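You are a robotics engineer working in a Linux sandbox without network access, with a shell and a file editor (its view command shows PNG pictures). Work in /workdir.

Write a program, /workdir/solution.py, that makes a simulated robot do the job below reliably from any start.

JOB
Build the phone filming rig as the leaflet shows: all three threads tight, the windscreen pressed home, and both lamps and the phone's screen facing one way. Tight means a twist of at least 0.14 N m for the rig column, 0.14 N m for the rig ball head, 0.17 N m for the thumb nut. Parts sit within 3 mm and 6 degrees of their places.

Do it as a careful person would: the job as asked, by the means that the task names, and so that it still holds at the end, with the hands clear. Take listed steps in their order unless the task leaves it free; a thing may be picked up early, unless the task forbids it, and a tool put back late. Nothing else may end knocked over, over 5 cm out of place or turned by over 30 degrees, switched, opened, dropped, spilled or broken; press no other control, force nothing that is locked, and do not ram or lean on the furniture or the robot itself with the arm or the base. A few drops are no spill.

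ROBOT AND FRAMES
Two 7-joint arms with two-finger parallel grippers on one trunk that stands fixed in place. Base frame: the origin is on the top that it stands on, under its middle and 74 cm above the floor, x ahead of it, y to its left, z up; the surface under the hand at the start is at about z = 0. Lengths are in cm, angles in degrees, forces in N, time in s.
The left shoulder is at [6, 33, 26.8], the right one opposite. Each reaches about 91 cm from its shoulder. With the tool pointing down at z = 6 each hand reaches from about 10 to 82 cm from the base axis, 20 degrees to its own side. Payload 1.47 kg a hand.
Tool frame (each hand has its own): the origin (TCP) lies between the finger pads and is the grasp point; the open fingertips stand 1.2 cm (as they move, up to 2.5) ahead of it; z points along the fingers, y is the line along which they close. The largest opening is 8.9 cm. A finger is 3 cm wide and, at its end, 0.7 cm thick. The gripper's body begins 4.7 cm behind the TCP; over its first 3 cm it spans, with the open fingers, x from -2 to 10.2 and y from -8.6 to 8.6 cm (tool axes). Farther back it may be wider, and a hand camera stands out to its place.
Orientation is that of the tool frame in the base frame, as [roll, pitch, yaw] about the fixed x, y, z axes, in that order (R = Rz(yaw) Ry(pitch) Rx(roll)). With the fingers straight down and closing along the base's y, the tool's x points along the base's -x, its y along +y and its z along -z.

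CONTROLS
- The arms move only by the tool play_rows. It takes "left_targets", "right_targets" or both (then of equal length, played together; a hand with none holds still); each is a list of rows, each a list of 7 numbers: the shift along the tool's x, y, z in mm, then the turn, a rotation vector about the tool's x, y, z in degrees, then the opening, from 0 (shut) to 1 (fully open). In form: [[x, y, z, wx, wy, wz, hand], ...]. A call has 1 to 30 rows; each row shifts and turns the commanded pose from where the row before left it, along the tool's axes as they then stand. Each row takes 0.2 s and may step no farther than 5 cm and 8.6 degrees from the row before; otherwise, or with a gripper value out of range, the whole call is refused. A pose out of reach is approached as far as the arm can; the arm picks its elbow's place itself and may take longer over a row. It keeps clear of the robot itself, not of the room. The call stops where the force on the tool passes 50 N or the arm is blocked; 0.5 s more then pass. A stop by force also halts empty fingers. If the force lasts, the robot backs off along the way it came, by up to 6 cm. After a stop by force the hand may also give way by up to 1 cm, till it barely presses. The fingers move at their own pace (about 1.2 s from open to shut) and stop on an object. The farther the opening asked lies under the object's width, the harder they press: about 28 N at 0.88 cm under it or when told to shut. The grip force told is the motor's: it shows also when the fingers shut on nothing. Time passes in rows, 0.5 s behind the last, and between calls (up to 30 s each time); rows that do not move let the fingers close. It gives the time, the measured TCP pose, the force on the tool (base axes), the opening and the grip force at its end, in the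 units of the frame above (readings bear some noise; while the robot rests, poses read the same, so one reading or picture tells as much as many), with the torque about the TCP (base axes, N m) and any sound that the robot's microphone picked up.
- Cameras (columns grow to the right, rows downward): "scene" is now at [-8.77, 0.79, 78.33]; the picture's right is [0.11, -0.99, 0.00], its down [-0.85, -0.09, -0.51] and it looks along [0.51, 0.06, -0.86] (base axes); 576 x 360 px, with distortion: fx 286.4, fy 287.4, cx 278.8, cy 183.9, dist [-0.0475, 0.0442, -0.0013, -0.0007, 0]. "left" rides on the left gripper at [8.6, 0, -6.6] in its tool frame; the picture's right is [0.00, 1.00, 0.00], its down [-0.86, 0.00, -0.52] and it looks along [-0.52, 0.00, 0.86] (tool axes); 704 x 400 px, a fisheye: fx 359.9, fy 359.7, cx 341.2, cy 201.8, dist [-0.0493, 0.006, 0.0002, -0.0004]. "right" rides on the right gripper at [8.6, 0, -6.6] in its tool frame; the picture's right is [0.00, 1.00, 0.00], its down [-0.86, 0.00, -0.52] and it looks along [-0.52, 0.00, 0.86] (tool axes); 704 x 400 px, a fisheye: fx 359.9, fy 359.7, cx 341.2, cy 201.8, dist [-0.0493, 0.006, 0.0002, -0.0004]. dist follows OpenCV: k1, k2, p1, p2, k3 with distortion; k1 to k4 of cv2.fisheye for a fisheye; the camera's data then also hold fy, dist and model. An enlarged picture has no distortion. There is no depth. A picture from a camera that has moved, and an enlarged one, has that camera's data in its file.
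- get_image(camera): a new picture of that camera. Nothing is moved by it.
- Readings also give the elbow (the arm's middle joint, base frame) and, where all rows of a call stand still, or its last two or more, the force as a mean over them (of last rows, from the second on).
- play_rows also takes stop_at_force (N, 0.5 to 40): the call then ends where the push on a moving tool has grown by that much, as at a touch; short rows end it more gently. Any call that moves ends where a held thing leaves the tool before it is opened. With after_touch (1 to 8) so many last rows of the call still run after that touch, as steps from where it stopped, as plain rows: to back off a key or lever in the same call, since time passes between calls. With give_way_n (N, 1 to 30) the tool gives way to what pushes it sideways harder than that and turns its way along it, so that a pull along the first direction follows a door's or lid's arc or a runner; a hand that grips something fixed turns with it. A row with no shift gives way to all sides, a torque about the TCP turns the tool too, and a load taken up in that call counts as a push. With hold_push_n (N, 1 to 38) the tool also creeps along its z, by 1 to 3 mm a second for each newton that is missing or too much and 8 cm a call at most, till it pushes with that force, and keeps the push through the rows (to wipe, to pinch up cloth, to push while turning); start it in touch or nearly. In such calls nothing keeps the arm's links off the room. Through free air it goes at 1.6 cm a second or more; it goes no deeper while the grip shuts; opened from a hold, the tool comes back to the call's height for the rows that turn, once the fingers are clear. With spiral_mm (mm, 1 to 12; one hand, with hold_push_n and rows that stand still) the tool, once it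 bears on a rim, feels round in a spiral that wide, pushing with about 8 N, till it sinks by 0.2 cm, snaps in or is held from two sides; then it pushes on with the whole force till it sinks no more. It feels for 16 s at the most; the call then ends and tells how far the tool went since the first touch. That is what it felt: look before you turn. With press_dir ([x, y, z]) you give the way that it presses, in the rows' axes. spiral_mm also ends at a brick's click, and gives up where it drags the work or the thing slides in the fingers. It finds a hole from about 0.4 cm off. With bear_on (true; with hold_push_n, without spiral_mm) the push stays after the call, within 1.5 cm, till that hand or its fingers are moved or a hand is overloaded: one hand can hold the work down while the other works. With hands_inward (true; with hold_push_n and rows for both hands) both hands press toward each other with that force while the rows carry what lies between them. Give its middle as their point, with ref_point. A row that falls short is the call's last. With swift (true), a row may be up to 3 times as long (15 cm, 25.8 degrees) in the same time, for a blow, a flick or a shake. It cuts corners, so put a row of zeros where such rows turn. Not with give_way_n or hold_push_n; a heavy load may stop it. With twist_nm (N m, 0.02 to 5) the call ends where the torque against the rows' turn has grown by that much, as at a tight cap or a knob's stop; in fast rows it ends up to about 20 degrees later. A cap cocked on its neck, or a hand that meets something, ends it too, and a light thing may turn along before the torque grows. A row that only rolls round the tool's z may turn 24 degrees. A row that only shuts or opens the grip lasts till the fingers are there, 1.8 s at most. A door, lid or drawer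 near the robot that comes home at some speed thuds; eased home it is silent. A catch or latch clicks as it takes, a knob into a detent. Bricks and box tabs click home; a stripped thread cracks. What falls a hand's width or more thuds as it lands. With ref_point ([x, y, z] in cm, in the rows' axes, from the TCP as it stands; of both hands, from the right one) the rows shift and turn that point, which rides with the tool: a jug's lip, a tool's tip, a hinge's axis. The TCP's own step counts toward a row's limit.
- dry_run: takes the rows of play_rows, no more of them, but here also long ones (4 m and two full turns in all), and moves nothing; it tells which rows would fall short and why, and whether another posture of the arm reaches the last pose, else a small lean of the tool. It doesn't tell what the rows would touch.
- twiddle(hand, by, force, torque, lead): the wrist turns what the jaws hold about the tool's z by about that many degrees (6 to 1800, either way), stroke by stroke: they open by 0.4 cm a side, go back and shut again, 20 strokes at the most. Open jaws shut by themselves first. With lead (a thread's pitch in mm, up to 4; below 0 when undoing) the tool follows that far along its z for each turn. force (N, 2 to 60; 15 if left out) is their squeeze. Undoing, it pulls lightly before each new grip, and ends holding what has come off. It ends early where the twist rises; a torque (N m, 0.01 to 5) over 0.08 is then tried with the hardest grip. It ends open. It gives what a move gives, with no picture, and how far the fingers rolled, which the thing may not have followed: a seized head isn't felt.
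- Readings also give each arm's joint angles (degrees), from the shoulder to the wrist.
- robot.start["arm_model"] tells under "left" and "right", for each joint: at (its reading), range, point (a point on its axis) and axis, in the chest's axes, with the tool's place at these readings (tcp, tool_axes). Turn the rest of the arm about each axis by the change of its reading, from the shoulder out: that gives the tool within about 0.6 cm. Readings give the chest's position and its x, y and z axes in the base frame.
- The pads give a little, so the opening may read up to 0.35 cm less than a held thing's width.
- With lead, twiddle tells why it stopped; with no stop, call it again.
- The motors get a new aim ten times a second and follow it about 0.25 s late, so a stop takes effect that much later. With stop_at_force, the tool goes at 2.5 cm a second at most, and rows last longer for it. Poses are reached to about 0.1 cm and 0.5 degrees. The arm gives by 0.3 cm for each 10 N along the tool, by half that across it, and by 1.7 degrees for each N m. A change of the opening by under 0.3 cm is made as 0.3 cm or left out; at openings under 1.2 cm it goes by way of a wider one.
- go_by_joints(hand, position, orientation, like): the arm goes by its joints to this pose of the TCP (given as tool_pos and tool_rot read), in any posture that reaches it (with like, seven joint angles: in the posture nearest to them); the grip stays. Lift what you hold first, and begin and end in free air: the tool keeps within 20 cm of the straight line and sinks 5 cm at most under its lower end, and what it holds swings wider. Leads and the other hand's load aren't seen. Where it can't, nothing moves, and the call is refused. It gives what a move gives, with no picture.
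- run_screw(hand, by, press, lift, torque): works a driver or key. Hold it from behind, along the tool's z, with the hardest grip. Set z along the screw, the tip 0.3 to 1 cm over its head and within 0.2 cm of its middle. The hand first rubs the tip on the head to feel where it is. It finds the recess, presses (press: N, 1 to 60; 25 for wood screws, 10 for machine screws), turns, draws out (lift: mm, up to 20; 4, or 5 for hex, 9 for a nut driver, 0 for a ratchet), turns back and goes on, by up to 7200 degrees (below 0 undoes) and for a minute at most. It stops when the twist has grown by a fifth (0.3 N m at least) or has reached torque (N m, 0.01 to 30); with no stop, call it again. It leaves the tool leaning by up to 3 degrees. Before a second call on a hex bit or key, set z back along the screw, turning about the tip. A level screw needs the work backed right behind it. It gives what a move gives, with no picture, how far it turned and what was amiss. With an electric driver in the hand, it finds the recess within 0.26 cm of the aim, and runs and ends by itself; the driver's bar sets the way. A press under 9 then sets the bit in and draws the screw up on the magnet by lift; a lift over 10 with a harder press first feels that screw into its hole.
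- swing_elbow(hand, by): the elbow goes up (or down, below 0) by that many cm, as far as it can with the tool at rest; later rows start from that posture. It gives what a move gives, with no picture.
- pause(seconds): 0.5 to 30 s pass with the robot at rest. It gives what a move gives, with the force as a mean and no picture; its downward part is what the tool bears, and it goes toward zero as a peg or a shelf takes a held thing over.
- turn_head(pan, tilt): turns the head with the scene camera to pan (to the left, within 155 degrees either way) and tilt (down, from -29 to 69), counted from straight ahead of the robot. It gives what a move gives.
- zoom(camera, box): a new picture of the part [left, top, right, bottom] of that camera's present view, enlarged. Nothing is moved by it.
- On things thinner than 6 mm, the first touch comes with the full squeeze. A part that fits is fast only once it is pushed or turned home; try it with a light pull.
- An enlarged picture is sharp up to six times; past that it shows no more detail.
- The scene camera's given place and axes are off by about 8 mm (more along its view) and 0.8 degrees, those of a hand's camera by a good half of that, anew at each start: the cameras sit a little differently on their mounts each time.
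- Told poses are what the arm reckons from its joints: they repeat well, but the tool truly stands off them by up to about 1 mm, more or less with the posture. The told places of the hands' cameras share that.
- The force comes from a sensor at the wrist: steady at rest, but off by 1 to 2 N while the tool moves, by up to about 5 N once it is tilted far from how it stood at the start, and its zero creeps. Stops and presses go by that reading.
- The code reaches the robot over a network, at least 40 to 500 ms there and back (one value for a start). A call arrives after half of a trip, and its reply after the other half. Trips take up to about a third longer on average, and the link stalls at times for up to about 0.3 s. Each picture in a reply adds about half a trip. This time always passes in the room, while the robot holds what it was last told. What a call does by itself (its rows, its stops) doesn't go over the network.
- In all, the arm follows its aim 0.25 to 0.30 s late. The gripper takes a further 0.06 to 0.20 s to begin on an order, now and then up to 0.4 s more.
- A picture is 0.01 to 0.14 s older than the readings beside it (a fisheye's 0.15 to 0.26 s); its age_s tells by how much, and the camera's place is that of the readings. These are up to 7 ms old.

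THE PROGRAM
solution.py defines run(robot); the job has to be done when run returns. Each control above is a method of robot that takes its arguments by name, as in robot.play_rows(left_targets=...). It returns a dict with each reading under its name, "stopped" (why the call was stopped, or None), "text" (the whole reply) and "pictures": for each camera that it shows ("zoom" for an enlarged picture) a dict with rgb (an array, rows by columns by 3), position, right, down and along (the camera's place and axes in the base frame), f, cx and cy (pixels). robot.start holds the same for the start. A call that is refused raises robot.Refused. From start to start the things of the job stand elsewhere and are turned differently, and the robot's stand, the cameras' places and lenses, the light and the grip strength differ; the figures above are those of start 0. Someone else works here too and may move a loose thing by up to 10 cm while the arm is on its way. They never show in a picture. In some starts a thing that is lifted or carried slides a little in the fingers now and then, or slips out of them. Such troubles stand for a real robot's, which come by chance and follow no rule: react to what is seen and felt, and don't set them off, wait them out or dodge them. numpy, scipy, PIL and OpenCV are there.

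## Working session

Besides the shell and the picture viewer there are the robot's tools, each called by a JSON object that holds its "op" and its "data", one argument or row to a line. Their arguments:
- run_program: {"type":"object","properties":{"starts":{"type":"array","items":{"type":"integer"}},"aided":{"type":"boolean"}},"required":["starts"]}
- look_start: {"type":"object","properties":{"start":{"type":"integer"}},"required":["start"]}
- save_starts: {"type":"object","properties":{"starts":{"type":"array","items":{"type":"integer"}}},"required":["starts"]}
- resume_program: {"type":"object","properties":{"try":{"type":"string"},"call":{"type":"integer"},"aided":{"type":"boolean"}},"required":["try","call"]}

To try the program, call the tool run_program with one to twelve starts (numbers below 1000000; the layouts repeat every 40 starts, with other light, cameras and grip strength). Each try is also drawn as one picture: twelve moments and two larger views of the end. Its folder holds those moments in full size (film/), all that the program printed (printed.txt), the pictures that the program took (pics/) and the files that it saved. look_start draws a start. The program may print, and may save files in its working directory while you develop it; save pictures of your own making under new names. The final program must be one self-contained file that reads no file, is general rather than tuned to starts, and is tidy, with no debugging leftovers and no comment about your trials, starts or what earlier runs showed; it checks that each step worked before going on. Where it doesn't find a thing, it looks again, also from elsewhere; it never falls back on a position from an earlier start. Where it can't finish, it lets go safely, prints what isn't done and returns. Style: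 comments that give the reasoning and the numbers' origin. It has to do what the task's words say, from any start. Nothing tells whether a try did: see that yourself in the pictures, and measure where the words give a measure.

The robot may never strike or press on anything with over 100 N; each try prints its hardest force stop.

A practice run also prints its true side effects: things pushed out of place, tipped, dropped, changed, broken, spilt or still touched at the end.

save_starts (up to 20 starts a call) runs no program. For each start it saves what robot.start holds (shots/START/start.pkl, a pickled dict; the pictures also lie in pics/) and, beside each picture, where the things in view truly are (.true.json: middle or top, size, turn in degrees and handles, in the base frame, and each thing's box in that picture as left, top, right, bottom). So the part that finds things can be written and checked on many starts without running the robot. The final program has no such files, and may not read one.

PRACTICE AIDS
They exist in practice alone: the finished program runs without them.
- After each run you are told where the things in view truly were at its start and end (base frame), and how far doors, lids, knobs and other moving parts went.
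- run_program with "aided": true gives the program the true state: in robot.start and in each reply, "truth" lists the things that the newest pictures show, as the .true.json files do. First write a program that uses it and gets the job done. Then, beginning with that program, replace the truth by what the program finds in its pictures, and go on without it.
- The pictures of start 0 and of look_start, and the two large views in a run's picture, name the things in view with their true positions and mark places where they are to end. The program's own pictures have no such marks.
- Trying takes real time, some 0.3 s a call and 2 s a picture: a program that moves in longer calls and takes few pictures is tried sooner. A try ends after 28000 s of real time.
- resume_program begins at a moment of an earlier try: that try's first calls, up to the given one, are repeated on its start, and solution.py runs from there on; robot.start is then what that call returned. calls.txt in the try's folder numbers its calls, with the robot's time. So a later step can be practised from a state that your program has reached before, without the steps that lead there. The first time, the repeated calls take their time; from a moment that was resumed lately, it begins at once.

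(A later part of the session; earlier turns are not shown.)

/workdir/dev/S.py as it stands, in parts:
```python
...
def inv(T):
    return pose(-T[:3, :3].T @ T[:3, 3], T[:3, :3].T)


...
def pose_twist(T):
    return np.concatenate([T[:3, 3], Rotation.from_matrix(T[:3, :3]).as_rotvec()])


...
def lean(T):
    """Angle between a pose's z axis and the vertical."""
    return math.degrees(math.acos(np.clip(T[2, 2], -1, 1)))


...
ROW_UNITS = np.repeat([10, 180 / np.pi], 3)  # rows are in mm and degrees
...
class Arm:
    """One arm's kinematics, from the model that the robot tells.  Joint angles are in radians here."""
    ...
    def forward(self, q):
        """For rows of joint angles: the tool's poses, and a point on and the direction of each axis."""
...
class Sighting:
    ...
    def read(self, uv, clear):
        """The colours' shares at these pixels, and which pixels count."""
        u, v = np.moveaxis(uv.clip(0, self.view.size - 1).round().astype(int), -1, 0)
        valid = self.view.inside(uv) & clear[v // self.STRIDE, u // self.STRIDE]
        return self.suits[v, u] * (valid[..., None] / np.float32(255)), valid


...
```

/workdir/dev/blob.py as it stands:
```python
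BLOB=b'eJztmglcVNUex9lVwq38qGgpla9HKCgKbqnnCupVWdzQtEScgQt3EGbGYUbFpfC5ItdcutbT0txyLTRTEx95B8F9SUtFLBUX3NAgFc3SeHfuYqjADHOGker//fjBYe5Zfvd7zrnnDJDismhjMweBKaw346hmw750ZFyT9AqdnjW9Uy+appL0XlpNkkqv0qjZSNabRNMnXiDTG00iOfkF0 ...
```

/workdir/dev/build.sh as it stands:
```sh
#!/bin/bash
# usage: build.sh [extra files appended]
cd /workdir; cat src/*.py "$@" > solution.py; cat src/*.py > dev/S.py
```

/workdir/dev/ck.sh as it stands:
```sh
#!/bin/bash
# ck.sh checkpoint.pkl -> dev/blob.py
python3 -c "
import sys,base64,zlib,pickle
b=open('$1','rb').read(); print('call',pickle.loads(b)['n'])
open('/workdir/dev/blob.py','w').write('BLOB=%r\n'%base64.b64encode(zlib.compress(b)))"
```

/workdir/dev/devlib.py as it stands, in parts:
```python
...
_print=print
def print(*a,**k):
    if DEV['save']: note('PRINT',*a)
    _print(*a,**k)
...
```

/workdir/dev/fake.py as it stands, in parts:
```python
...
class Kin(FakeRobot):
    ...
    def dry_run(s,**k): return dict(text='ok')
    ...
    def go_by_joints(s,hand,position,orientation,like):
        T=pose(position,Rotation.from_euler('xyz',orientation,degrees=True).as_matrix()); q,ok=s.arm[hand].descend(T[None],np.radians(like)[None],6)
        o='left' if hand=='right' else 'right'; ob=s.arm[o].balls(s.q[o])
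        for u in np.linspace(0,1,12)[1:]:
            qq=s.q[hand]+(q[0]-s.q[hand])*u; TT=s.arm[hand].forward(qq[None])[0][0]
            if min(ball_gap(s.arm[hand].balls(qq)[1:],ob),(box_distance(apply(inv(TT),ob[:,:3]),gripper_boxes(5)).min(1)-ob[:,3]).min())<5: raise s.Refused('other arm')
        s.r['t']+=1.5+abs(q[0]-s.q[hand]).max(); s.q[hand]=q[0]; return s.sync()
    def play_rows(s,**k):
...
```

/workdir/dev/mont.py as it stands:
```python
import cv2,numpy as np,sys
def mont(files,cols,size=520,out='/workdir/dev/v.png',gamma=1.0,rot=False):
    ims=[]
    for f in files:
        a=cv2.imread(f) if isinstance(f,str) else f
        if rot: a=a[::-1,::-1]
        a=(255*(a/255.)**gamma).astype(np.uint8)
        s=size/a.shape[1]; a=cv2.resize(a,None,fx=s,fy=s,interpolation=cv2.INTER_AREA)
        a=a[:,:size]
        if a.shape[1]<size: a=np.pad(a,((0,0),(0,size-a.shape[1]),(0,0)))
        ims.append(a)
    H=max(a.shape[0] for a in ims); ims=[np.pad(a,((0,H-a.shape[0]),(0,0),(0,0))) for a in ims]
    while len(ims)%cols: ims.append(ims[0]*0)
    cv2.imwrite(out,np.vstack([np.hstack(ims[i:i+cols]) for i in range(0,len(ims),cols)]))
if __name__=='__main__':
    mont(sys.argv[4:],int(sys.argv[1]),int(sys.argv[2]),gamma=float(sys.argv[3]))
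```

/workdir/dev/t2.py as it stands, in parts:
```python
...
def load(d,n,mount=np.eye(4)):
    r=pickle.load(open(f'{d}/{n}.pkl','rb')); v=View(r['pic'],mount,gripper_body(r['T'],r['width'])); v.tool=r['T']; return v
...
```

```bash
cd /workdir && python3 - <<'E'
import glob,numpy as np
np.set_printoptions(suppress=True,linewidth=200)
import pickle
s=pickle.load(open('shots/0/start.pkl','rb'))
print(s['arm_model']['left']['range'])
for f in sorted(glob.glob('runs/02*/legs.txt')):
    L=[eval(l) for l in open(f)]
    print(f,len(L),sum(l[0]==0 for l in L))
    seen=set()
    for l in L:
        q0=np.array(l[2][l[1]=='right']); q1=np.array(l[3])
        if l[0]==0 or q1[5]<15:
            k=(l[0],tuple(q0.round()),tuple(q1.round()))
            if k in seen: continue
            seen.add(k)
            print('  ', 'ok ' if l[0] else 'REF',l[1][0],q0.round(),q1.round(), (np.array(l[4])-q1).round() if l[0] else '')
E
grep -h REFUSED runs/024*/log.txt | cut -c1-400 | head -5
```

```text
[[-175.0, 175.0], [-116.0, 118.0], [-175.0, 175.0], [-3.0, 181.0], [-175.0, 175.0], [-95.0, 178.0], [-175.0, 175.0]]
runs/021_start126/legs.txt 70 44
   REF l [ 52. -14.   2. 122.   0.  71.  -1.] [ 76.  23.   0. 100.   0.  57.  14.] 
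   REF l [ 52. -14.   2. 122.   0.  71.  -1.] [76. 19.  0. 93.  0. 68. 14.] 
   REF l [ 52. -14.   2. 122.   0.  71.  -1.] [76. 19.  0. 91.  0. 70. 14.] 
   REF l [ 52. -13.   2. 109.   0.  84.  -1.] [ 76.  23.   0. 100.   0.  57.  14.] 
   REF l [ 52. -13.   2. 109.   0.  84.  -1.] [76. 20.  0. 96.  0. 64. 14.] 
   REF l [ 52. -13.   2. 109.   0.  84.  -1.] [76. 19.  0. 91.  0. 70. 14.] 
   REF l [ 52. -13.   2. 109.   0.  84.  -1.] [76. 18.  0. 86.  0. 76. 14.] 
   REF l [74. 18.  2. 80. -1. 82. 14.] [76. 20.  0. 96.  0. 64. 14.] 
   REF l [  72.   22.    6.   63.   -2.   95. -125.] [  76.   23.   -0.  100.    0.   57. -126.] 
   REF l [  72.   22.    6.   63.   -2.   95. -125.] [  76.   19.    0.   93.    0.   68. -126.] 
   REF l [  72.   22.    6.   63.   -2.   95. -125.] [  76.   19.    0.   91.    0.   70. -126.] 
   REF l [  72.  -40.    0.   97.    0.   49. -125.] [  76.   23.   -0.  100.    0.   57. -126.] 
   REF l [  72.  -40.    0.   97.    0.   49. -125.] [  76.   20.   -0.   96.    0.   64. -126.] 
   REF l [  72.  -40.    0.   97.    0.   49. -125.] [  76.   19.    0.   91.    0.   70. -126.] 
   REF l [  72.  -40.    0.   97.    0.   49. -125.] [  76.   18.    0.   86.    0.   76. -126.] 
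   REF l [  72.  -40.    0.   97.    0.   49. -125.] [ 76.  23.  -0. 100.   0.  57.  54.] 
   REF l [ 72. -40.   1.  97.   4.  49.  52.] [ 76.  23.  -0. 100.   0.  57.  54.] 
   REF l [ 71. -40.   1.  97.   2.  49.  50.] [ 76.  23.  -0. 100.   0.  57.  54.] 
   REF l [ 71. -40.   1.  97.   2.  49.  50.] [76. 20. -0. 96.  0. 64. 54.] 
   REF l [ 71. -40.  -0.  97.  -1.  48.  51.] [76. 20. -0. 96.  0. 64. 54.] 
   REF l [ 71. -40.  -0.  97.  -0.  49.  51.] [76. 20. -0. 96.  0. 64. 54.] 
   REF l [ 71. -40.   0.  97.  -0.  49.  51.] [  76.   19.    0.   93.    0.   68. -166.] 
   REF l [ 71. -40.   0.  97.  -0.  49.  51.] [  76.   19.    0.   91.    0.   70. -166.] 
   REF l [  70.   19.    7.   80.   -2.   82. -165.] [  76.   23.   -0.  100.    0.   57. -166.] 
   REF l [  70.   19.    7.   80.   -2.   82. -165.] [  76.   19.    0.   91.    0.   70. -166.] 
   REF l [  70.   19.    7.   80.   -2.   82. -165.] [  76.   20.   -0.   96.    0.   64. -166.] 
   REF l [  70.   19.    7.   80.   -2.   82. -165.] [  76.   18.    0.   86.    0.   76. -166.] 
   REF l [  70.  -40.    0.   97.   -0.   49. -165.] [ 76.  23.   0. 100.   0.  57. 124.] 
   REF l [ 70. -12.   3.  97.   1.  58. -21.] [ 76.  23.   0. 100.   0.  57. 124.] 
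   REF l [ 69. -15.   3.  89.   2.  69. -22.] [ 76.  23.   0. 100.   0.  57. 124.] 
   REF l [ 69. -15.   3.  89.   2.  69. -22.] [ 76.  20.   0.  96.   0.  64. 124.] 
   REF l [ 69. -15.   3.  89.   2.  69. -22.] [ 76.  19.   0.  91.   0.  70. 124.] 
   REF l [ 68. -16.   3.  76.   2.  82. -22.] [ 76.  20.   0.  96.   0.  64. 124.] 
   REF l [ 68. -16.   3.  76.   2.  82. -22.] [ 76.  19.   0.  91.   0.  70. 124.] 
   REF l [ 68. -16.   3.  76.   2.  82. -22.] [ 76.  26.   0. 103.   0.  51. 124.] 
   REF l [ 68. -16.   3.  76.   2.  82. -22.] [ 76.  21.   0.  97.   0.  62. 124.] 
   REF l [ 67. -10.   4.  54.   2.  99. -21.] [ 76.  26.   0. 103.   0.  51. 124.] 
runs/022_start126/legs.txt 4 0
runs/023_start126/legs.txt 4 0
runs/024_start44/legs.txt 207 0
runs/024_start55/legs.txt 72 4
   REF r [  0. -13.   0. 137.  43.  41.  98.] [ 14.   3.  -1. 148.  47.  -7.  49.] 
   REF r [ -2. -18.   1. 131.  36.  51. 107.] [ 13.   1.  -1. 145.  43.  -2.  53.] 
   ok  r [ -3. -20.   0. 122.  32.  61. 113.] [ 12.   0.  -1. 140.  41.   3.  56.] [-8.  0.  8.  0.  1. -1. -1.]
   REF r [  5.   0.   7. 140.  42.   3.  55.] [ 26.  19.  -0. 159.  51. -54.  -2.] 
   REF r [  5.   0.   7. 140.  42.   3.  55.] [ 41.   4.   0. 165.  73. -52. -12.] 
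runs/024_start57/legs.txt 270 24
   ok  l [  9. -10.  -2. 118.  31.  26.  38.] [ 72.  20.  -8. 126.  62. -17.  69.] [ 1. -0. -1. -0.  1.  0. -1.]
   ok  l [ 72.  20.  -8. 126.  63. -17.  68.] [ 61.  35.  -1. 116.  47. -19.  80.] [-2.  0.  3. -1.  4. -1. -5.]
   ok  l [ 59.  35.   2. 115.  51. -20.  75.] [ 66.  28.  -4. 124.  46. -21. -26.] [ 1. -0. -1.  0. -2.  0.  1.]
   ok  l [ 67.  28.  -5. 124.  44. -20. -24.] [ 58.  43.   2. 108.  45. -22. -30.] [ 0. -0. -1.  0. -1.  0.  1.]
   ok  r [  3. -10.   1. 132.  -0.  16. -55.] [  58.   18.   -0.  155.   -0.  -38. -110.] [-0.  0.  0.  0.  1. -0. -1.]
   ok  r [  58.   19.    0.  155.    1.  -39. -110.] [ 58.   8.   0. 162.  -0. -35.   0.] [-5.  0.  5.  0.  1. -0. -1.]
   ok  r [ 52.   8.   6. 162.   1. -35.  -1.] [ 58.  27.   0. 148.  -0. -40.   0.] [-1.  0.  1. -0.  1. -0. -1.]
   ok  r [ 56.  26.   2. 145.   1. -36.  -1.] [ 58. -14.  -0. 139.   0.  10.  -0.] [-2. -0.  2.  0.  2. -0. -2.]
   ok  r [ 27.  21.   3. 124.  60.  35.  63.] [ 39. -10.  16. 140. -19.  -3.  21.] [-0.  0. -0.  0.  1. -0. -1.]
   REF r [ 39. -10.  16. 140. -18.  -4.  20.] [ 62.  23.  -1. 144.   9. -40.  -3.] 
   REF r [ 39. -10.  16. 140. -18.  -4.  20.] [ 64.   5.  -0. 158.  14. -36.  -6.] 
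   ok  r [ 39. -10.  16. 140. -18.  -4.  20.] [ 52. -15.   6. 133.  -9.   9.  12.] [-1. -0.  1.  0.  1. -0. -0.]
   REF r [ 50. -15.   7. 133.  -9.   9.  12.] [ 62.  23.  -1. 144.   9. -40.  -3.] 
   REF r [ 50. -15.   7. 133.  -9.   9.  12.] [ 64.   5.  -0. 158.  14. -36.  -6.] 
   ok  l [ 58. -40.   0.  97.   1.  49. -31.] [ 44. -15.  -1. 116. -56.  -9.   4.] [-0.  0. -0. -1. -2.  0.  2.]
   REF l [ 44. -15.  -1. 115. -58.  -9.   7.] [  29.   10.   -1.  134. -111.  -67.   40.] 
   REF l [ 44. -15.  -1. 115. -58.  -9.   7.] [  29.    3.   -1.  127. -115.  -72.   54.] 
   REF l [ 44. -15.  -1. 115. -58.  -9.   7.] [  30.   -1.   -0.  117. -118.  -77.   67.] 
   ok  l [ 44. -15.  -1. 115. -58.  -9.   7.] [ 51. -32.  -3. 131. -34.  -5. -18.] [-0.  0.  0.  0.  1. -0. -1.]
   REF l [ 51. -32.  -3. 131. -32.  -5. -20.] [  29.   10.   -1.  134. -111.  -67.   40.] 
   ok  r [ 60. -23.   1. 153.  -1.  15. -68.] [ 62.  10.  -0. 158.   2. -23. -71.] [ 1.  0. -2.  0. -1. -0.  1.]
   ok  r [ 60. -23.   0. 153.  -0.  15. -70.] [ 49.  -1.   9. 141. -76.   9. -52.] [-1.  0.  1. -0. -2.  0.  1.]
   ok  r [ 48.  -1.  10. 141. -78.   9. -51.] [  38.   20.   17.  130. -152.    3.  -36.] [-2.  0.  2.  0.  2.  0. -3.]
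   REF r [  37.   19.   18.  128. -148.    1.  -40.] [ 50.   6.   9. 143. -71. -15. -22.] 
   REF r [  37.   19.   18.  128. -148.    1.  -40.] [ 47.   0.  11. 141. -71.  -7. -22.] 
   REF r [  37.   19.   18.  128. -148.    1.  -40.] [ 47.  -4.  11. 138. -74.   0. -19.] 
   REF r [  37.   19.   18.  128. -148.    1.  -40.] [ 48.  -5.  10. 132. -74.   8. -19.] 
   ok  r [  43.   14.   11.  128. -142.   -4.  -45.] [  40.   16.   15.  129. -146.   -1.  -41.] [-1.  0.  1.  0.  1.  0. -1.]
   ok  l [ 58. -40.   0.  97.   1.  49. -32.] [ 44. -15.  -1. 116. -55.  -9.   4.] [-1.  0.  1.  0.  3.  0. -3.]
   REF l [ 43. -15.   0. 116. -52.  -9.   0.] [  29.   10.   -1.  134. -111.  -67.   39.] 
   REF l [ 43. -15.   0. 116. -52.  -9.   0.] [  29.    3.   -1.  127. -115.  -72.   53.] 
   ok  l [ 43. -15.   0. 116. -52.  -9.   0.] [ 51. -32.  -3. 131. -31.  -5. -21.] [ 0.  0. -0.  0.  1. -0. -1.]
   REF l [ 51. -31.  -3. 131. -30.  -6. -22.] [  29.   10.   -1.  134. -111.  -67.   39.] 
   REF l [ 51. -31.  -3. 131. -30.  -6. -22.] [ 40. -14.  -2. 129. -73. -39.  15.] 
   ok  r [ 58.  10.   4. 158.   3. -23. -72.] [ 60. -23.   0. 153.  -0.  15. -69.] [ 0.  0. -0.  0.  0.  0. -1.]
   ok  r [ 60. -23.  -0. 153.   0.  15. -70.] [ 49.  -2.   9. 141. -77.  10. -52.] [-1.  0.  1.  0. -1. -0.  0.]
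   ok  r [ 48.  -2.  10. 141. -78.  10. -51.] [  38.   19.   18.  130. -154.    4.  -34.] [-2.  0.  2.  0.  0.  1. -1.]
   REF r [  38.   19.   17.  128. -150.    2.  -39.] [ 50.   6.   9. 143. -73. -14. -21.] 
   REF r [  38.   19.   17.  128. -150.    2.  -39.] [ 48.   0.  10. 141. -72.  -6. -21.] 
   REF r [  38.   19.   17.  128. -150.    2.  -39.] [ 48.  -3.  10. 138. -75.   1. -19.] 
   REF r [  38.   19.   17.  128. -150.    2.  -39.] [ 49.  -5.   9. 132. -75.   8. -19.] 
   ok  r [  44.   14.   10.  128. -143.   -3.  -44.] [  40.   15.   14.  129. -146.   -1.  -41.] [-2.  0.  2.  0. -1.  0.  1.]
   ok  r [  33.   18.   22.  132. -153.    5.  -35.] [  55.    1.    3.  139. -168.   -5.  -14.] [-6.  0.  6. -0. -0. -0. -0.]
   ok  r [  49.    1.    9.  138. -168.   -6.  -14.] [  47.  -13.    2.  125. -112.   13.  -21.] [-4.  0.  3. -0. -0. -1.  1.]
   ok  l [ 63. -40.  -0.  97.   1.  49. -32.] [ 46. -15.  -1. 116. -55.  -9.   4.] [ 1. -0. -0.  0.  3.  0. -3.]
   REF l [ 47. -15.  -1. 116. -53.  -9.   1.] [  29.    9.   -1.  135. -111.  -67.   39.] 
   REF l [ 47. -15.  -1. 116. -53.  -9.   1.] [  29.    2.   -1.  128. -115.  -71.   54.] 
   REF l [ 47. -15.  -1. 116. -53.  -9.   1.] [  30.   -2.    0.  118. -118.  -77.   67.] 
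   ok  l [ 47. -15.  -1. 116. -53.  -9.   1.] [ 53. -32.  -3. 131. -31.  -5. -22.] [ 0. -0. -0.  0.  1. -0. -1.]
   REF l [ 53. -32.  -3. 132. -29.  -5. -23.] [  29.    9.   -1.  135. -111.  -67.   39.] 
runs/024_start62/legs.txt 224 4
   REF r [  73.    2.    4.  139.  -39.   23. -111.] [ 65.   8.   0. 150. -36. -18. -55.] 
   REF r [  73.    2.    4.  139.  -39.   23. -111.] [ 66.  15.   3. 143. -32. -18. -55.] 
   REF r [  74.  -10.    6.  133.  -23.   39. -128.] [ 66.   3.   1. 147. -28. -10. -62.] 
   REF r [  78.  -14.    3.  125.  -19.   50. -132.] [ 67.   1.   1. 143. -26.  -4. -65.] 
[103 176] REFUSED go_by_joints it found no way there; nothing moved right [ 0.3 -13.1 0.3 137.4 42.8 41.4 98.5] [ 13.99 3.2 -0.82 147.96 46.64 -6.53 48.63] [ 54.15 -29.44 12.12]
[104 178] REFUSED go_by_joints it found no way there; nothing moved right [ -1.7 -17.7 0.6 130.8 36.1 51.2 107. ] [ 13.16 1.02 -0.84 144.5 43.22 -1.6 52.84] [ 56.29 -27.8 15.32]
[106 182] REFUSED go_by_joints it found no way there; nothing moved right [ 4.9 0.2 7.1 140.1 42.5 2.9 55. ] [ 25.86 19.5 -0.4 158.52 50.84 -53.96 -1.64] [ 49.56 -33.2 10.83]
[106 182] REFUSED go_by_joints it found no way there; nothing moved right [ 4.9 0.2 7.1 140.1 42.5 2.9 55. ] [ 41.17 4.26 0.17 165.08 73.09 -51.57 -12.3 ] [ 43.57 -30.48 15.38]
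[246 489] REFUSED go_by_joints it found no way there; nothing moved right [ 38.8 -9.5 16.1 139.8 -18.2 -3.8 20.2] [ 62.29 22.52 -0.68 144.1 9.03 -39.59 -2.76] [35.52 14.16 11.41]
```

```bash
cd /workdir && sed -n 238,252p runs/024_start57/calls.txt | cut -c1-220; grep -n "" runs/024_start57/log.txt | sed -n 40,75p | cut -c1-200
```

```text
238 475.6 s zoom
239 476.9 s play_rows
240 477.0 s dry_run
241 479.5 s play_rows
242 481.0 s play_rows
243 482.2 s pause
244 482.4 s zoom
245 484.8 s play_rows
246 488.9 s go_by_joints
247 490.6 s go_by_joints
248 493.4 s play_rows
249 497.0 s go_by_joints
250 498.2 s pause
251 498.4 s zoom
252 498.7 s dry_run
40:[120 224] measure column 2 q0.57 n463 [ 0.16 -0.13 0. -0.52 -0.38 0.01] 0.56
41:[124 230] width 2.37 28.20 [3.4 1.8 1.1]
42:[126 231] hold column q0.98 n111 [-0. 0. 0.02 -0.18 0.16 0.33] None 2.37
43:[132 243] hold column q0.99 n120 [-0.35 0. 0.35 0.21 1.22 -0.43] 0.02 2.37
44:[136 251] put down [-0.04 0. 0.03] [ 0.2 1.6 -0.9]
45:[140 256] measure column 1 q0.78 n244 [ 0.12 -0.08 0.04 -0.27 0.17 -0.16] 0.78
46:[140 256] SHIFT column right 1.68 [36. 15.]
47:[146 269] measure column 1 q1.00 n235 [-0.06 -0.22 0.01 -0.05 0.12 0.02] 1.00
48:[150 275] measure column 2 q0.88 n480 [-0.04 -0.02 0.02 -0.13 0.14 -0.21] 0.76
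49:[150 275] measure column 2 q0.65 n431 [ 0.36 0.6 0.01 -0.19 0.2 0.11] 0.56
50:[154 280] width 2.39 27.80 [ 1.3 -1.1 -0.4]
51:[156 281] hold column q0.86 n164 [-0.04 0. 0.06 0.02 -0.51 0. ] None 2.39
52:[161 289] hold column q0.97 n158 [-0.05 0.01 0.07 0.05 -0.08 -0.04] 0.08 2.39
53:[165 297] put down [0.01 0. 0.1 ] [-0.2 -0.3 -0.3]
54:[169 301] measure column 1 q0.97 n244 [-0.05 0.07 0.08 -0.11 -0.02 -1.4 ] 0.97
55:[169 301] FIT column right 0.10 2.40 [[ 58. 30. -0. 105. -0. 45. -0.] [ 31. -4. 0. 150. 0. 34. 1.]]
56:[174 309] measure column 1 q0.94 n215 [-0.05 -0.02 -0.02 -0.07 -0.03 -0.88] 0.94
57:[178 314] measure column 2 q0.93 n448 [ 0.01 -0.02 0.04 0.11 0.04 -0.92] 0.92
58:[182 320] width 2.37 27.70 [ 0.3 -0.4 0.8]
59:[184 321] hold column q0.97 n148 [-0.02 0.01 0.08 0.21 0.14 -0.01] None 2.37
60:[191 332] measure base 2 q0.99 n535 [-0.03 -0.09 0.07 0. -0.01 0. ] 0.99
61:[195 337] hold column q0.99 n110 [-0.03 0. 0.42 -0.18 0.04 0.05] 0.07 2.37
62:[200 347] touch 0.62 [-2.4 0.1 0.1]
63:[201 350] turn 0.59 [-2.4 -1.6 5.4] [-0.12, 0.22, 0.04] -89.40
64:[202 353] turn 0.55 [-1.7 -0.1 6.5] [-0.01, 0.16, 0.03] -10.10
65:[203 356] turn 0.52 [ 1.9 -1.3 3.5] [0.03, 0.11, 0.04] 69.60
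66:[204 360] turn 0.50 [-1.8 -2.6 5.1] [0.06, 0.06, 0.03] 149.00
67:[205 361] ease [-1.8 -2.5 5.2]
68:[207 363] ease [ 0.6 0.3 -2. ]
69:[209 365] ease [ 0.5 0.3 -2.4]
70:[211 367] ease [-0.1 0.1 0.9]
71:[213 370] pull 4.40
72:[218 449] stopped: the twist at the wrist rose to the torque asked for
73:[218 449] twiddle ['fingers rolled: 1089.0', 'strokes: 8', 'stopped: the twist at the wrist rose to the torque asked for'] -0.01
74:[225 457] twists [0.2] 2.37 28.30 [ 0.4 -0.4 -0.2]
75:[229 462] measure column 1 q0.87 n167 [ 0.08 -0.02 0.08 -0.34 -0.75 -0.13] 0.87
```

```bash
cd /workdir && cat > dev/e20.py <<'E'

def run(robot):
    s=pickle.loads(zlib.decompress(base64.b64decode(BLOB)))
    arm=Arm(s['start'],'right')
    R=dict(r=robot.start)
    def q(): return np.array(R['r']['right_joint angles'])
    def go(qd,like=True,tag=''):
        T=arm.forward(np.radians(qd)[None])[0][0]
        try:
            R['r']=robot.go_by_joints(hand='right',position=T[:3,3].tolist(),orientation=Rotation.from_matrix(T[:3,:3]).as_euler('xyz',degrees=True).tolist(),**(dict(like=list(map(float,qd))) if like else {}))
            _print(tag,'ok ',np.round(qd),q().round(),T[:3,3].round(1),'tilt %.0f'%(180-lean(T)),R['r']['right_width'],R['r']['stopped']); return True
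        except robot.Refused as e:
            _print(tag,'REF',np.round(qd),T[:3,3].round(1),'tilt %.0f'%(180-lean(T)),str(e)[:30]); return False
    A=q(); _print('start',A,robot.start['right_width'])
    B=np.array([64,5,0,158,14,-36,-6.])
    go(B)
    T0=arm.forward(np.radians(A)[None])[0][0]; T1=arm.forward(np.radians(B)[None])[0][0]
    _print(robot.dry_run(right_targets=[[*pose_twist(inv(T0)@T1)*ROW_UNITS,0]])['text'][:400])
    last=0
    for u in (.2,.4,.6,.8,1):
        if not go(A+(B-A)*u,tag='u%.1f'%u): break
        last=u
    C=A+(B-A)*min(last+.2,1)
    for j,d in ((6,90),(6,-90),(1,-15),(3,-15),(0,-15),(5,15)):
        D=C.copy(); D[j]+=d
        if go(D,tag='J%d%+d'%(j+1,d)): go(A+(B-A)*last,tag='back')
    # rows
    q0=q(); n=12; Ts=arm.forward(np.radians(np.linspace(q0,B,n+1)))[0]
    rows=[[*pose_twist(inv(a)@b)*ROW_UNITS,0] for a,b in zip(Ts,Ts[1:])]
    _print(robot.dry_run(right_targets=rows)['text'][:300])
    R['r']=robot.play_rows(right_targets=rows); _print('rows',q(),R['r']['stopped'],R['r']['right_tool_pos'],T1[:3,3])
    D=q().copy(); D[1]-=2; go(D,tag='near')
    go(A,tag='home')
E
bash dev/ck.sh runs/024_start57/ck_ballhead.pkl; bash dev/build.sh dev/devlib.py dev/blob.py dev/e20.py
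```

```text
call 229
```

{"op": "resume_program", "data": {
  "try": "024_start57",
  "call": 246
}}

```text
start 57: the program ran to its end; ended at 523 s after 23 calls; force stops 0; side effects: vr head is still touched; picture: runs/025_start57/film.png
truly, at the start (base frame, cm): cross bar middle [19.9, 10.6, 1.2], turned 134.0 degrees; video lamp middle [42.5, -31.1, 3.4], turned -97.0 degrees; white lamp filter middle [37.0, -49.0, 4.8], turned -90.0 degrees; video lamp middle [25.5, -62.9, 3.4], turned 18.0 degrees; orange lamp filter middle [41.0, -49.0, 4.8], turned -90.0 degrees; phone cradle middle [26.8, -27.9, 3.5], turned 177.0 degrees; teal phone middle [45.5, -49.0, 8.0], turned -90.0 degrees; rig microphone middle [50.4, -26.1, 3.8], turned 30.0 degrees; rig column middle [49.8, -17.1, 1.2], turned 46.0 degrees; rig ball head middle [48.1, 1.2, 1.9], turned 5.0 degrees; thumb nut middle [49.4, 15.1, 1.1], turned 143.0 degrees; foam windscreen middle [14.7, -39.6, 1.7], turned 45.0 degrees; weighted rig base middle [37.5, -14.5, 1.4], turned -90.0 degrees; leaflet middle [66.4, -19.7, 13.3], turned -92.0 degrees
truly, at the end (base frame, cm): cross bar middle [19.9, 10.6, 1.2], turned 134.0 degrees; video lamp middle [42.5, -31.1, 3.4], turned -97.0 degrees; white lamp filter middle [37.0, -49.0, 4.8], turned -90.0 degrees; orange lamp filter middle [41.0, -49.0, 4.8], turned -90.0 degrees; phone cradle middle [26.8, -27.9, 3.5], turned 177.0 degrees; teal phone middle [45.5, -49.0, 8.0], turned -90.0 degrees; rig microphone middle [50.4, -26.1, 3.8], turned 30.0 degrees; rig column middle [37.5, -14.5, 5.4], turned 39.0 degrees; rig ball head middle [33.2, 11.4, 15.5], turned 136.0 degrees; thumb nut middle [49.4, 15.1, 1.1],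 turned 143.0 degrees; weighted rig base middle [37.5, -14.5, 1.4], turned -90.0 degrees
39.8 -18.2  -3.8  20.2] 4.0
 REF [ 64.   5.   0. 158.  14. -36.  -6.] [31.9  8.7 16.1] tilt 53 it found no way there; nothing
every row is in reach
u0.2 ok  [ 44.  -7.  13. 143. -12. -10.  15.] [ 41.  -7.  15. 143. -16. -10.  19.] [34.3 14.3 27.8] tilt 53 4.0 None
u0.4 ok  [ 49.  -4.  10. 147.  -5. -17.  10.] [ 39.  -4.  18. 147. -11. -17.  15.] [33.2 14.  24.8] tilt 53 4.0 None
u0.6 ok  [ 54.  -1.   6. 151.   1. -23.   4.] [ 38.  -1.  22. 151.  -1. -24.   6.] [32.5 12.9 21.7] tilt 53 4.0 None
u0.8 ok  [ 59.   2.   3. 154.   8. -30.  -1.] [ 39.   2.  23. 154.   8. -30.  -2.] [32.1 11.2 18.8] tilt 53 4.0 None
u1.0 ok  [ 64.   5.   0. 158.  14. -36.  -6.] [ 63.   5.   1. 158.  14. -36.  -6.] [31.9  8.7 16.1] tilt 53 4.0 None
J7+90 ok  [ 64.   5.   0. 158.  14. -36.  84.] [ 63.   5.   1. 158.  14. -36.  84.] [31.9  8.7 16.1] tilt 53 4.0 None
back ok  [ 64.   5.   0. 158.  14. -36.  -6.] [ 60.   5.   4. 158.  15. -36.  -7.] [31.9  8.7 16.1] tilt 53 4.0 None
J7-90 ok  [ 64.   5.   0. 158.  14. -36. -96.] [ 57.   5.   8. 158.  15. -36. -97.] [31.9  8.7 16.1] tilt 53 4.0 None
back ok  [ 64.   5.   0. 158.  14. -36.  -6.] [ 57.   5.   7. 158.  15. -36.  -7.] [31.9  8.7 16.1] tilt 53 4.0 None
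J2-15 ok  [ 64. -10.   0. 158.  14. -36.  -6.] [ 62. -10.   2. 158.  14. -36.  -5.] [32.4  9.7 29.1] tilt 67 4.0 None
back ok  [ 64.   5.   0. 158.  14. -36.  -6.] [ 60.   5.   4. 158.  14. -36.  -6.] [31.9  8.7 16.1] tilt 53 4.0 None
J4-15 ok  [ 64.   5.   0. 143.  14. -36.  -6.] [ 60.   5.   5. 143.  15. -36.  -7.] [35.8 16.7 28.1] tilt 67 4.0 None
back ok  [ 64.   5.   0. 158.  14. -36.  -6.] [ 59.   5.   6. 158.  15. -36.  -7.] [31.9  8.7 16.1] tilt 53 4.0 None
J1-15 ok  [ 49.   5.   0. 158.  14. -36.  -6.] [ 50.   5.  -1. 158.  13. -36.  -6.] [41.9  0.6 16.1] tilt 53 4.0 None
back ok  [ 64.   5.   0. 158.  14. -36.  -6.] [ 57.   5.   7. 158.  15. -36.  -7.] [31.9  8.7 16.1] tilt 53 4.0 None
J6+15 ok  [ 64.   5.   0. 158.  14. -21.  -6.] [ 57.   5.   7. 158.  16. -22.  -8.] [29.6  6.6 10.1] tilt 38 3.95 None
back ok  [ 64.   5.   0. 158.  14. -36.  -6.] [ 56.   5.   8. 158.  15. -36.  -7.] [31.9  8.7 16.1] tilt 53 3.95 None
every row is in reach
rows [ 56.5   5.    8.1 157.9  15.6 -36.   -7.4] None [31.86, 8.84, 16.16] [31.94526356  8.74805402 16.07621462]
near ok  [ 56.   3.   8. 158.  16. -36.  -7.] [ 56.   3.   8. 158.  15. -36.  -7.] [32.1  9.1 17.8] tilt 55 3.95 None
home REF [ 39. -10.  16. 140. -18.  -4.  20.] [35.6 14.1 30.9] tilt 53 it found no way there; nothing
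```

```bash
cd /workdir; for s in 55 57 62; do echo == $s; grep -n -B4 -A6 "left the tool" runs/024_start$s/log.txt | cut -c1-210; done; grep -h "" runs/024_start62/printed.txt | tail -30
```

```text
== 55
62-[209 426] measure ball head 1 q0.95 n285 [-0. -0.17 0.06 -0.13 0.09 0.07] 0.95
63-[213 432] measure ball head 2 q0.91 n592 [-0. -0.01 0.03 -0.3 0.07 0.02] 0.89
64-[217 439] width 7.88 27.90 [0.7 0.3 0.2]
65-[219 440] hold ball head q0.86 n238 [-0.01 -0.01 0.01 -0.2 0.02 -0.03] None 7.88
66:[220 443] stopped: stopped in row 8 (left hand): the held thing left the tool; the commanded pose is now the measured one
67-[221 444] PRINT Fitting the ball head: the ball head is caught on something.
68-[225 449] hold ball head q0.33 n190 [ 0.1 0.21 0.53 0.14 -0.17 -1.08] 0.01 6.08
69-[228 453] PRINT While recovering: something is in the way on the table.
70-[232 458] hold ball head q0.37 n180 [-0.05 -0.04 0.65 0.09 -0.02 -0.47] 0.01 6.12
71-[235 462] PRINT While recovering: something is in the way on the table.
72-[239 467] hold ball head q0.39 n190 [-0.04 0.14 0.63 0.11 -0.05 -0.53] 0.01 6.12
== 57
199-[641 1303] measure cradle 1 q1.00 n224 [-0.06 -0.03 0.04 0.05 0.09 -0.08] 1.00
200-[645 1308] measure cradle 2 q1.00 n380 [ 0. 0.02 0.04 -0.08 0.11 -0.05] 1.00
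201-[649 1314] width 0.39 26.20 [ 1.3 -0.8 -0.5]
202-[651 1315] hold cradle q1.00 n79 [-0.02 0. 0.08 0.07 0.51 -0.09] None 0.39
203:[653 1319] stopped: stopped (right hand): the held thing left the tool; the commanded pose is now the measured one
204-[654 1320] PRINT Fitting the cradle: the cradle slipped out of the fingers.
205-[667 1339] review rig 0.84
206-[667 1339] review microphone 0.90
207-[667 1339] review lamp 2 None
208-[667 1339] review windscreen 0.99580246
209-[667 1339] review white filter None
== 62
21-[96 174] measure column 2 q0.85 n451 [-0.01 0. 0. 0.23 0.08 -0.04] 0.86
22-[96 174] measure column 2 q0.50 n449 [-0.1 0.15 -0.02 -0.2 -0.27 0.23] 0.41
23-[100 180] width 2.37 23.20 [-0.2 -0.2 -0.1]
24-[102 181] hold column q0.97 n119 [-0.04 0.02 0.05 0.03 -0.4 0.35] None 2.37
25:[104 185] stopped: stopped (right hand): the held thing left the tool; the commanded pose is now the measured one
26-[105 186] PRINT Fitting the column: the column slipped out of the fingers.
27-[116 202] review rig 0.9709445
28-[116 202] review ball head 0.92446685
29-[116 202] review bar 0.9195554
30-[116 202] review nut 0.90780824
31-[116 202] review lamp 1 0.97209674
--
275-[877 1743] measure orange filter 1 q0.91 n136 [ 0.01 -0.11 0.07 -0. -0.31 -0.09] 0.91
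276-[881 1749] measure orange filter 2 q0.92 n246 [ 0.01 -0. 0.03 0.01 0.13 -0. ] 0.93
277-[885 1754] width 0.32 21.20 [-0.2 -0.5 0.2]
278-[887 1756] hold orange filter q1.00 n33 [ 0.02 0.02 0.04 -0.1 -0.04 0.08] None 0.32
279:[889 1760] stopped: stopped (right hand): the held thing left the tool; the commanded pose is now the measured one
280-[890 1761] PRINT Fitting the orange filter: the orange filter slipped out of the fingers.
281-[900 1775] review rig 0.70994973
facet p120 p1 distance=    0
facet p0 p1 distance=    0
facet p0 p120 distance=    0

These points either have a maximum or minimum x-coordinate, or
they maximize the determinant for k coordinates.  Trial points
are first selected from points that maximize a coordinate.

The min and max coordinates for each dimension are:
  0:     -2.55      2.55  difference=  5.1
  1:     -0.15  -2.225e-308  difference= 0.15

If the input should be full dimensional, you have several options that
may determine an initial simplex:
  - use 'QJ'  to joggle the input and make it full dimensional
  - use 'QbB' to scale the points to the unit cube
  - use 'QR0' to randomly rotate the input for different maximum points
  - use 'Qs'  to search all points for the initial simplex
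  - use 'En'  to specify a maximum roundoff error less than 1.8e-15.
  - trace execution with 'T3' to see the determinant for each point.

If the input is lower dimensional:
  - use 'QJ' to joggle the input and make it full dimensional
  - use 'Qbk:0Bk:0' to delete coordinate k from the input.  You should
    pick the coordinate with the least range.  The hull will have the
    correct topology.
  - determine the flat containing the points, rotate the points
    into a coordinate plane, and delete the other coordinates.
  - add one or more points to make the input full dimensional.
```

```bash
cd /workdir && python3 - <<'E'
import pickle,glob,numpy as np
np.set_printoptions(suppress=True,precision=1,linewidth=200)
import sys
sys.path.insert(0,'dev')
from offl import *
for run,ns in (('024_start57',None),('024_start62',None)):
    L=open('runs/%s/log.txt'%run).read().splitlines()
    C=open('runs/%s/calls.txt'%run).read().splitlines()
    for l in L:
        if 'left the tool' in l:
            n=int(l[1:].split()[0]); print(run,l[:150])
            ps=sorted(glob.glob('runs/%s/p*.pkl'%run)); ps=[p for p in ps if int(p[-8:-4])<n][-1]
            d=pickle.load(open(ps,'rb')); print(ps,d['held'],d['T'][:3,3],d['width'])
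            t=float(l.split(']')[0].split()[1])
            print([c for c in C if c[0].isdigit() and t-14<float(c.split()[1])<t+3])
E
head -3 runs/024_start62/calls.txt
```

```text
024_start57 [653 1319] stopped: stopped (right hand): the held thing left the tool; the commanded pose is now the measured one
runs/024_start57/p0651.pkl cradle [34.7 14.4  7.3] 0.39
['642 1306.2 s go_by_joints', '643 1307.3 s go_by_joints', '644 1308.5 s pause', '645 1308.7 s zoom', '646 1309.8 s play_rows', '647 1309.9 s dry_run', '648 1312.0 s play_rows', '649 1313.5 s play_rows', '650 1314.7 s pause', '651 1314.8 s zoom', '652 1317.3 s play_rows', '653 1319.1 s go_by_joints', '654 1320.2 s pause']
024_start62 [104 185] stopped: stopped (right hand): the held thing left the tool; the commanded pose is now the measured one
runs/024_start62/p0102.pkl column [20.5 15.1  2.6] 2.37
['93 171.8 s go_by_joints', '94 172.9 s go_by_joints', '95 174.2 s pause', '96 174.4 s zoom', '97 175.8 s play_rows', '98 176.0 s dry_run', '99 178.1 s play_rows', '100 179.7 s play_rows', '101 180.9 s pause', '102 181.2 s zoom', '103 183.9 s play_rows', '104 184.9 s go_by_joints', '105 186.1 s pause']
024_start62 [889 1760] stopped: stopped (right hand): the held thing left the tool; the commanded pose is now the measured one
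runs/024_start62/p0887.pkl orange filter [ 41.  -28.9   9.1] 0.32
['879 1748.0 s go_by_joints', '880 1749.2 s pause', '881 1749.4 s zoom', '882 1750.6 s play_rows', '883 1750.9 s dry_run', '884 1752.7 s play_rows', '885 1754.2 s play_rows', '886 1755.5 s pause', '887 1755.7 s zoom', '888 1758.2 s play_rows', '889 1759.8 s go_by_joints', '890 1761.1 s pause']
1 2.3 s play_rows
2 4.7 s play_rows
3 5.6 s play_rows
```

```bash
cd /workdir && rm -rf dev/src_bak3 && cp -r src dev/src_bak3 && cat dev/ed.py && grep -h "hold windscreen\|width" runs/024_start44/log.txt runs/024_start62/log.txt runs/024_start57/log.txt | cut -c1-120 | awk '{print}' | head -70 | grep -i "winds\|width 1.9\|width 2.[01]"; cat dev/pv.py; cat dev/sv.py; cat dev/t9.py
```

```text
def sub(f,a,b):
    f='/workdir/src/'+f; s=open(f).read(); assert s.count(a)==1,(f,a,s.count(a)); open(f,'w').write(s.replace(a,b))
[351 680] width 1.96 27.30 [0. 3.5 0.9]
[353 681] hold windscreen q1.00 n80 [ 0.03 0.01 0.13 0.05 0.25 -0.02] None 1.96
[358 690] hold windscreen q1.00 n81 [-0.05 0. 0.05 0.01 0.18 -0. ] 0.07 1.96
[671 1222] width 1.96 25.40 [-0.2 0. 0.2]
[673 1223] hold windscreen q1.00 n78 [-0.05 0.01 0.06 0.4 0.18 -0.28] None 1.96
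[684 1237] hold windscreen q1.00 n78 [-0.07 0. 0.06 0.27 0.12 -0.23] 0.08 1.96
[449 958] width 2.08 23.20 [-0.1 0.1 1.1]
[451 959] hold windscreen q1.00 n65 [ 0.14 0.01 -0.03 0.04 0.46 0.81] None 2.03
[455 969] hold windscreen q1.00 n69 [ 0.09 0. -0.08 -0.08 0.14 0.46] -0.12 2.03
[764 1553] width 2.08 23.70 [-0.9 -0.1 2. ]
[766 1554] hold windscreen q1.00 n84 [-0.06 -0. 0.1 -0.07 -0.08 0.06] None 2.08
[777 1570] hold windscreen q1.00 n82 [-0.08 0. 0.07 -0.06 -0.1 0.07] 0.11 2.08
[419 864] hold windscreen q0.99 n69 [-0.05 -0.02 0.15 -0.15 -0.01 0.25] None 2.81
[426 878] hold windscreen q0.99 n69 [-0.12 -0.01 0.09 0.11 0. -0.15] 0.13 2.81
[447 915] width 1.95 28.00 [ 0.7 -0.9 0.2]
[449 916] hold windscreen q1.00 n53 [-0.02 0.01 -0.07 0.44 0.36 -0.74] None 1.95
[455 925] hold windscreen q1.00 n55 [-0.03 0. -0.06 0.22 0.44 -0.17] -0.03 1.95
"""pv.py run cols size n n n ... : saved pictures with the parts as believed just before"""
from offl import *
from mont import mont
def loadp(run,n):
    d=glob.glob(f'/workdir/runs/*{run}*')[0] if '/' not in run else run
    r=pickle.load(open(f'{d}/p{int(n):04d}.pkl','rb')); pic={**r['pic'],'rgb':cv2.imdecode(r['jpg'],1)[...,::-1]}
    v=View(pic,r['mount']); v.tool=v.told@inv(CAMERA); v.gripper=gripper_body(v.tool,r['width']); v.parts={n:Part(n,T) for n,T in r['parts'].items()}; v.held=r['held']; v.width=r['width']; return v
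def overlay(view,bodies,others=(),gamma=.7):
    im=(255*(view.rgb[...,::-1]/255)**gamma).astype(np.uint8).copy()
    for b in bodies:
        if not view.inside(view.project(b.middle()),-300): continue
        e=Edges(view,b,[o for o in list(bodies)+list(others) if o is not b],0.15)
        pl,st=e.nearest(np.zeros(len(e.uv)),2*e.tolerance)
        for u,p,s,su in zip(e.uv,pl,st,e.sure):
            ok=abs(p)<1.5*e.tolerance and s>.2
            cv2.circle(im,tuple((u*16).astype(int)),22,((0,255,0) if su else (255,255,0)) if ok else (0,0,255),-1,cv2.LINE_AA,4)
    return im
if __name__=='__main__':
    ims=[]
    for n in sys.argv[4:]:
        v=loadp(sys.argv[1],n); im=overlay(v,list(v.parts.values())); cv2.putText(im,n,(10,40),0,1.3,(255,0,0),3); ims.append(im)
    mont(ims,int(sys.argv[2]),int(sys.argv[3]))
import offl
from offl import *
from mont import mont
RUNS=sorted(glob.glob('/workdir/runs/019_start*'),key=lambda d:int(d.split('start')[1]))
def load_shots(d):
    n=int(d.split('start')[1]); r=pickle.load(open(d+'/survey.pkl','rb')); job=Job(FakeRobot(n%40)); shots=[]
    for x in r['views']:
        v=View(x['pic'],np.eye(4)); v.gripper=gripper_body(v.told@inv(CAMERA),x['width'])
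        shots.append((job.hands[x['side']=='right'],v,np.concatenate([POST]+[h.arm.balls(q)[:13] for h,q in zip(job.hands,x['q'])])))
    return n,job,shots,r['mounts']
def errs(job,tr):
    o=[]
    for k,p in job.parts.items():
        if p.lost: o.append(k+' LOST'); continue
        t=min([q for q in tr.parts.values() if q.shape is p.shape],key=lambda q:np.linalg.norm(q.middle()-p.middle()))
        ax=2 if lean(p.T)>45 else 0; per=360 if ax==2 else 1 if p.kind in ROUND+('base',) else 360/len(p.spins)
        o.append('%s %.1f/%d'%(k[:3],np.linalg.norm((p.middle()-t.middle())[:2]),wrap(heading(p.T[:3,ax])-heading(t.T[:3,ax]),per)))
    for a,b in zip(job.fixed,tr.fixed): o.append('%.1f/%d'%apart(a.T,b.T))
    return ' '.join(o)
if __name__=='__main__':
    ims=[]
    for d in RUNS[int(sys.argv[1]):int(sys.argv[2])]:
        n,job,shots,mounts=load_shots(d); tr=truth_job(n); t=time.time(); DEV['quiet']=True; LOG.clear()
        ok=find_furniture(job,sightings_of(shots)); e0=np.linalg.norm((job.parts['base'].T-tr.parts['base'].T)[:2,3])
        for h,m in zip(job.hands,mounts): h.mount=m
        job.calibrated=True; S=sightings_of(shots); ok2=find_furniture(job,S); ok3=search(job,S,.6)
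        print(n,ok,'%.1f'%e0,ok2,ok3,'%.0fs'%(time.time()-t),' '.join([w for w in l.split()[3:] if w[0].isdigit() and '.' in w][0] for l in LOG if len(l.split())>3)); print('   ',errs(job,tr),flush=True)
        im=np.zeros(job.table.shape+(3,),np.uint8); im[job.table]=110
        for b in job.bodies():
            c=((b.cloud()[:,:2]-GRID[0,0])/CELL).round().astype(int); c=c[((c>=0)&(c<im.shape[:2])).all(1)]; im[tuple(c.T)]=(0,200,255)
        ims.append(np.ascontiguousarray(cv2.resize(im[::-1,::-1],None,fx=1.5,fy=1.5)))
    cv2.imwrite('/workdir/dev/v.png',np.vstack([np.hstack(ims[i:i+3]+[0*ims[0]]*(3-len(ims[i:i+3]))) for i in range(0,len(ims),3)]))
from sv import *
def sightings(n,vs,job):
    tab={s:table_colour([v for v in vs if v.side==s]) for s in('left','right')}
    return [Sighting(v,tab[v.side],np.concatenate([POST]+[h.arm.balls(q)[:13] for h,q in zip(job.hands,v.q)])) for v in vs]
FULL=joined([Body(EMPTY_RACK,np.eye(4))]+[Body(SHAPES[n],T) for n,T in RACK.items()]).shape
if __name__=='__main__':
  for k in SHAPES:
    print(k,[(round(lean(T)),(-T[2,:3]).round(1).tolist(),round(T[2,3],2)) for T in rests(SHAPES[k],Part(k,np.eye(4)).spins)])
  for d in RUNS[int(sys.argv[1]):int(sys.argv[2])]:
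    n,vs,_=load_survey(d); job=truth_job(n); t=time.time(); S=sightings(n,vs,job); known=[]; print('==',n,round(time.time()-t,1))
    for name,shape,rest,period,tr in [('leaflet',LEAFLET,np.eye(4),360,[job.fixed[0]]),('base',SHAPES['base'],np.eye(4),1,[job.parts['base']]),('rack',FULL,np.eye(4),360,[job.fixed[1]])]+[
        (k,SHAPES[k],rests(SHAPES[k],Part(k,np.eye(4)).spins)[r],per,[p for p in job.parts.values() if p.kind==k]) for k,r,per in(('bar',0,180),('lamp',0,360),('lamp',0,360),('cradle',0,360),('ball head',1,360),('microphone',0,90),('column',1,360),('windscreen',1,360),('nut',0,1))]:
        t=time.time(); ch=Chart(S,known); G=ch.guesses(shape,rest,period,4); t1=time.time()-t; out=[]
        for sc,T in G:
            ch.last=(0,0,0); q,F=ch.confirm(shape,T); b=min(tr,key=lambda b:np.linalg.norm(b.middle()-apply(F,shape.middle)))
            ax=2 if lean(F)>45 else 0
            out.append((q,F,'%.2f>%.2f/%.2f/%d d%.1f a%d'%(sc,*ch.last,np.linalg.norm((apply(b.T,shape.middle)-apply(F,shape.middle))[:2]),wrap(heading(F[:3,ax])-heading(b.T[:3,ax]),period))))
        best=max(out,key=lambda o:o[0]); known.append(Body(shape,best[1]))
        print('%-10s %.1f %.1f'%(name,t1,time.time()-t),' | '.join(('*' if o is best else '')+o[2] for o in out))
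```

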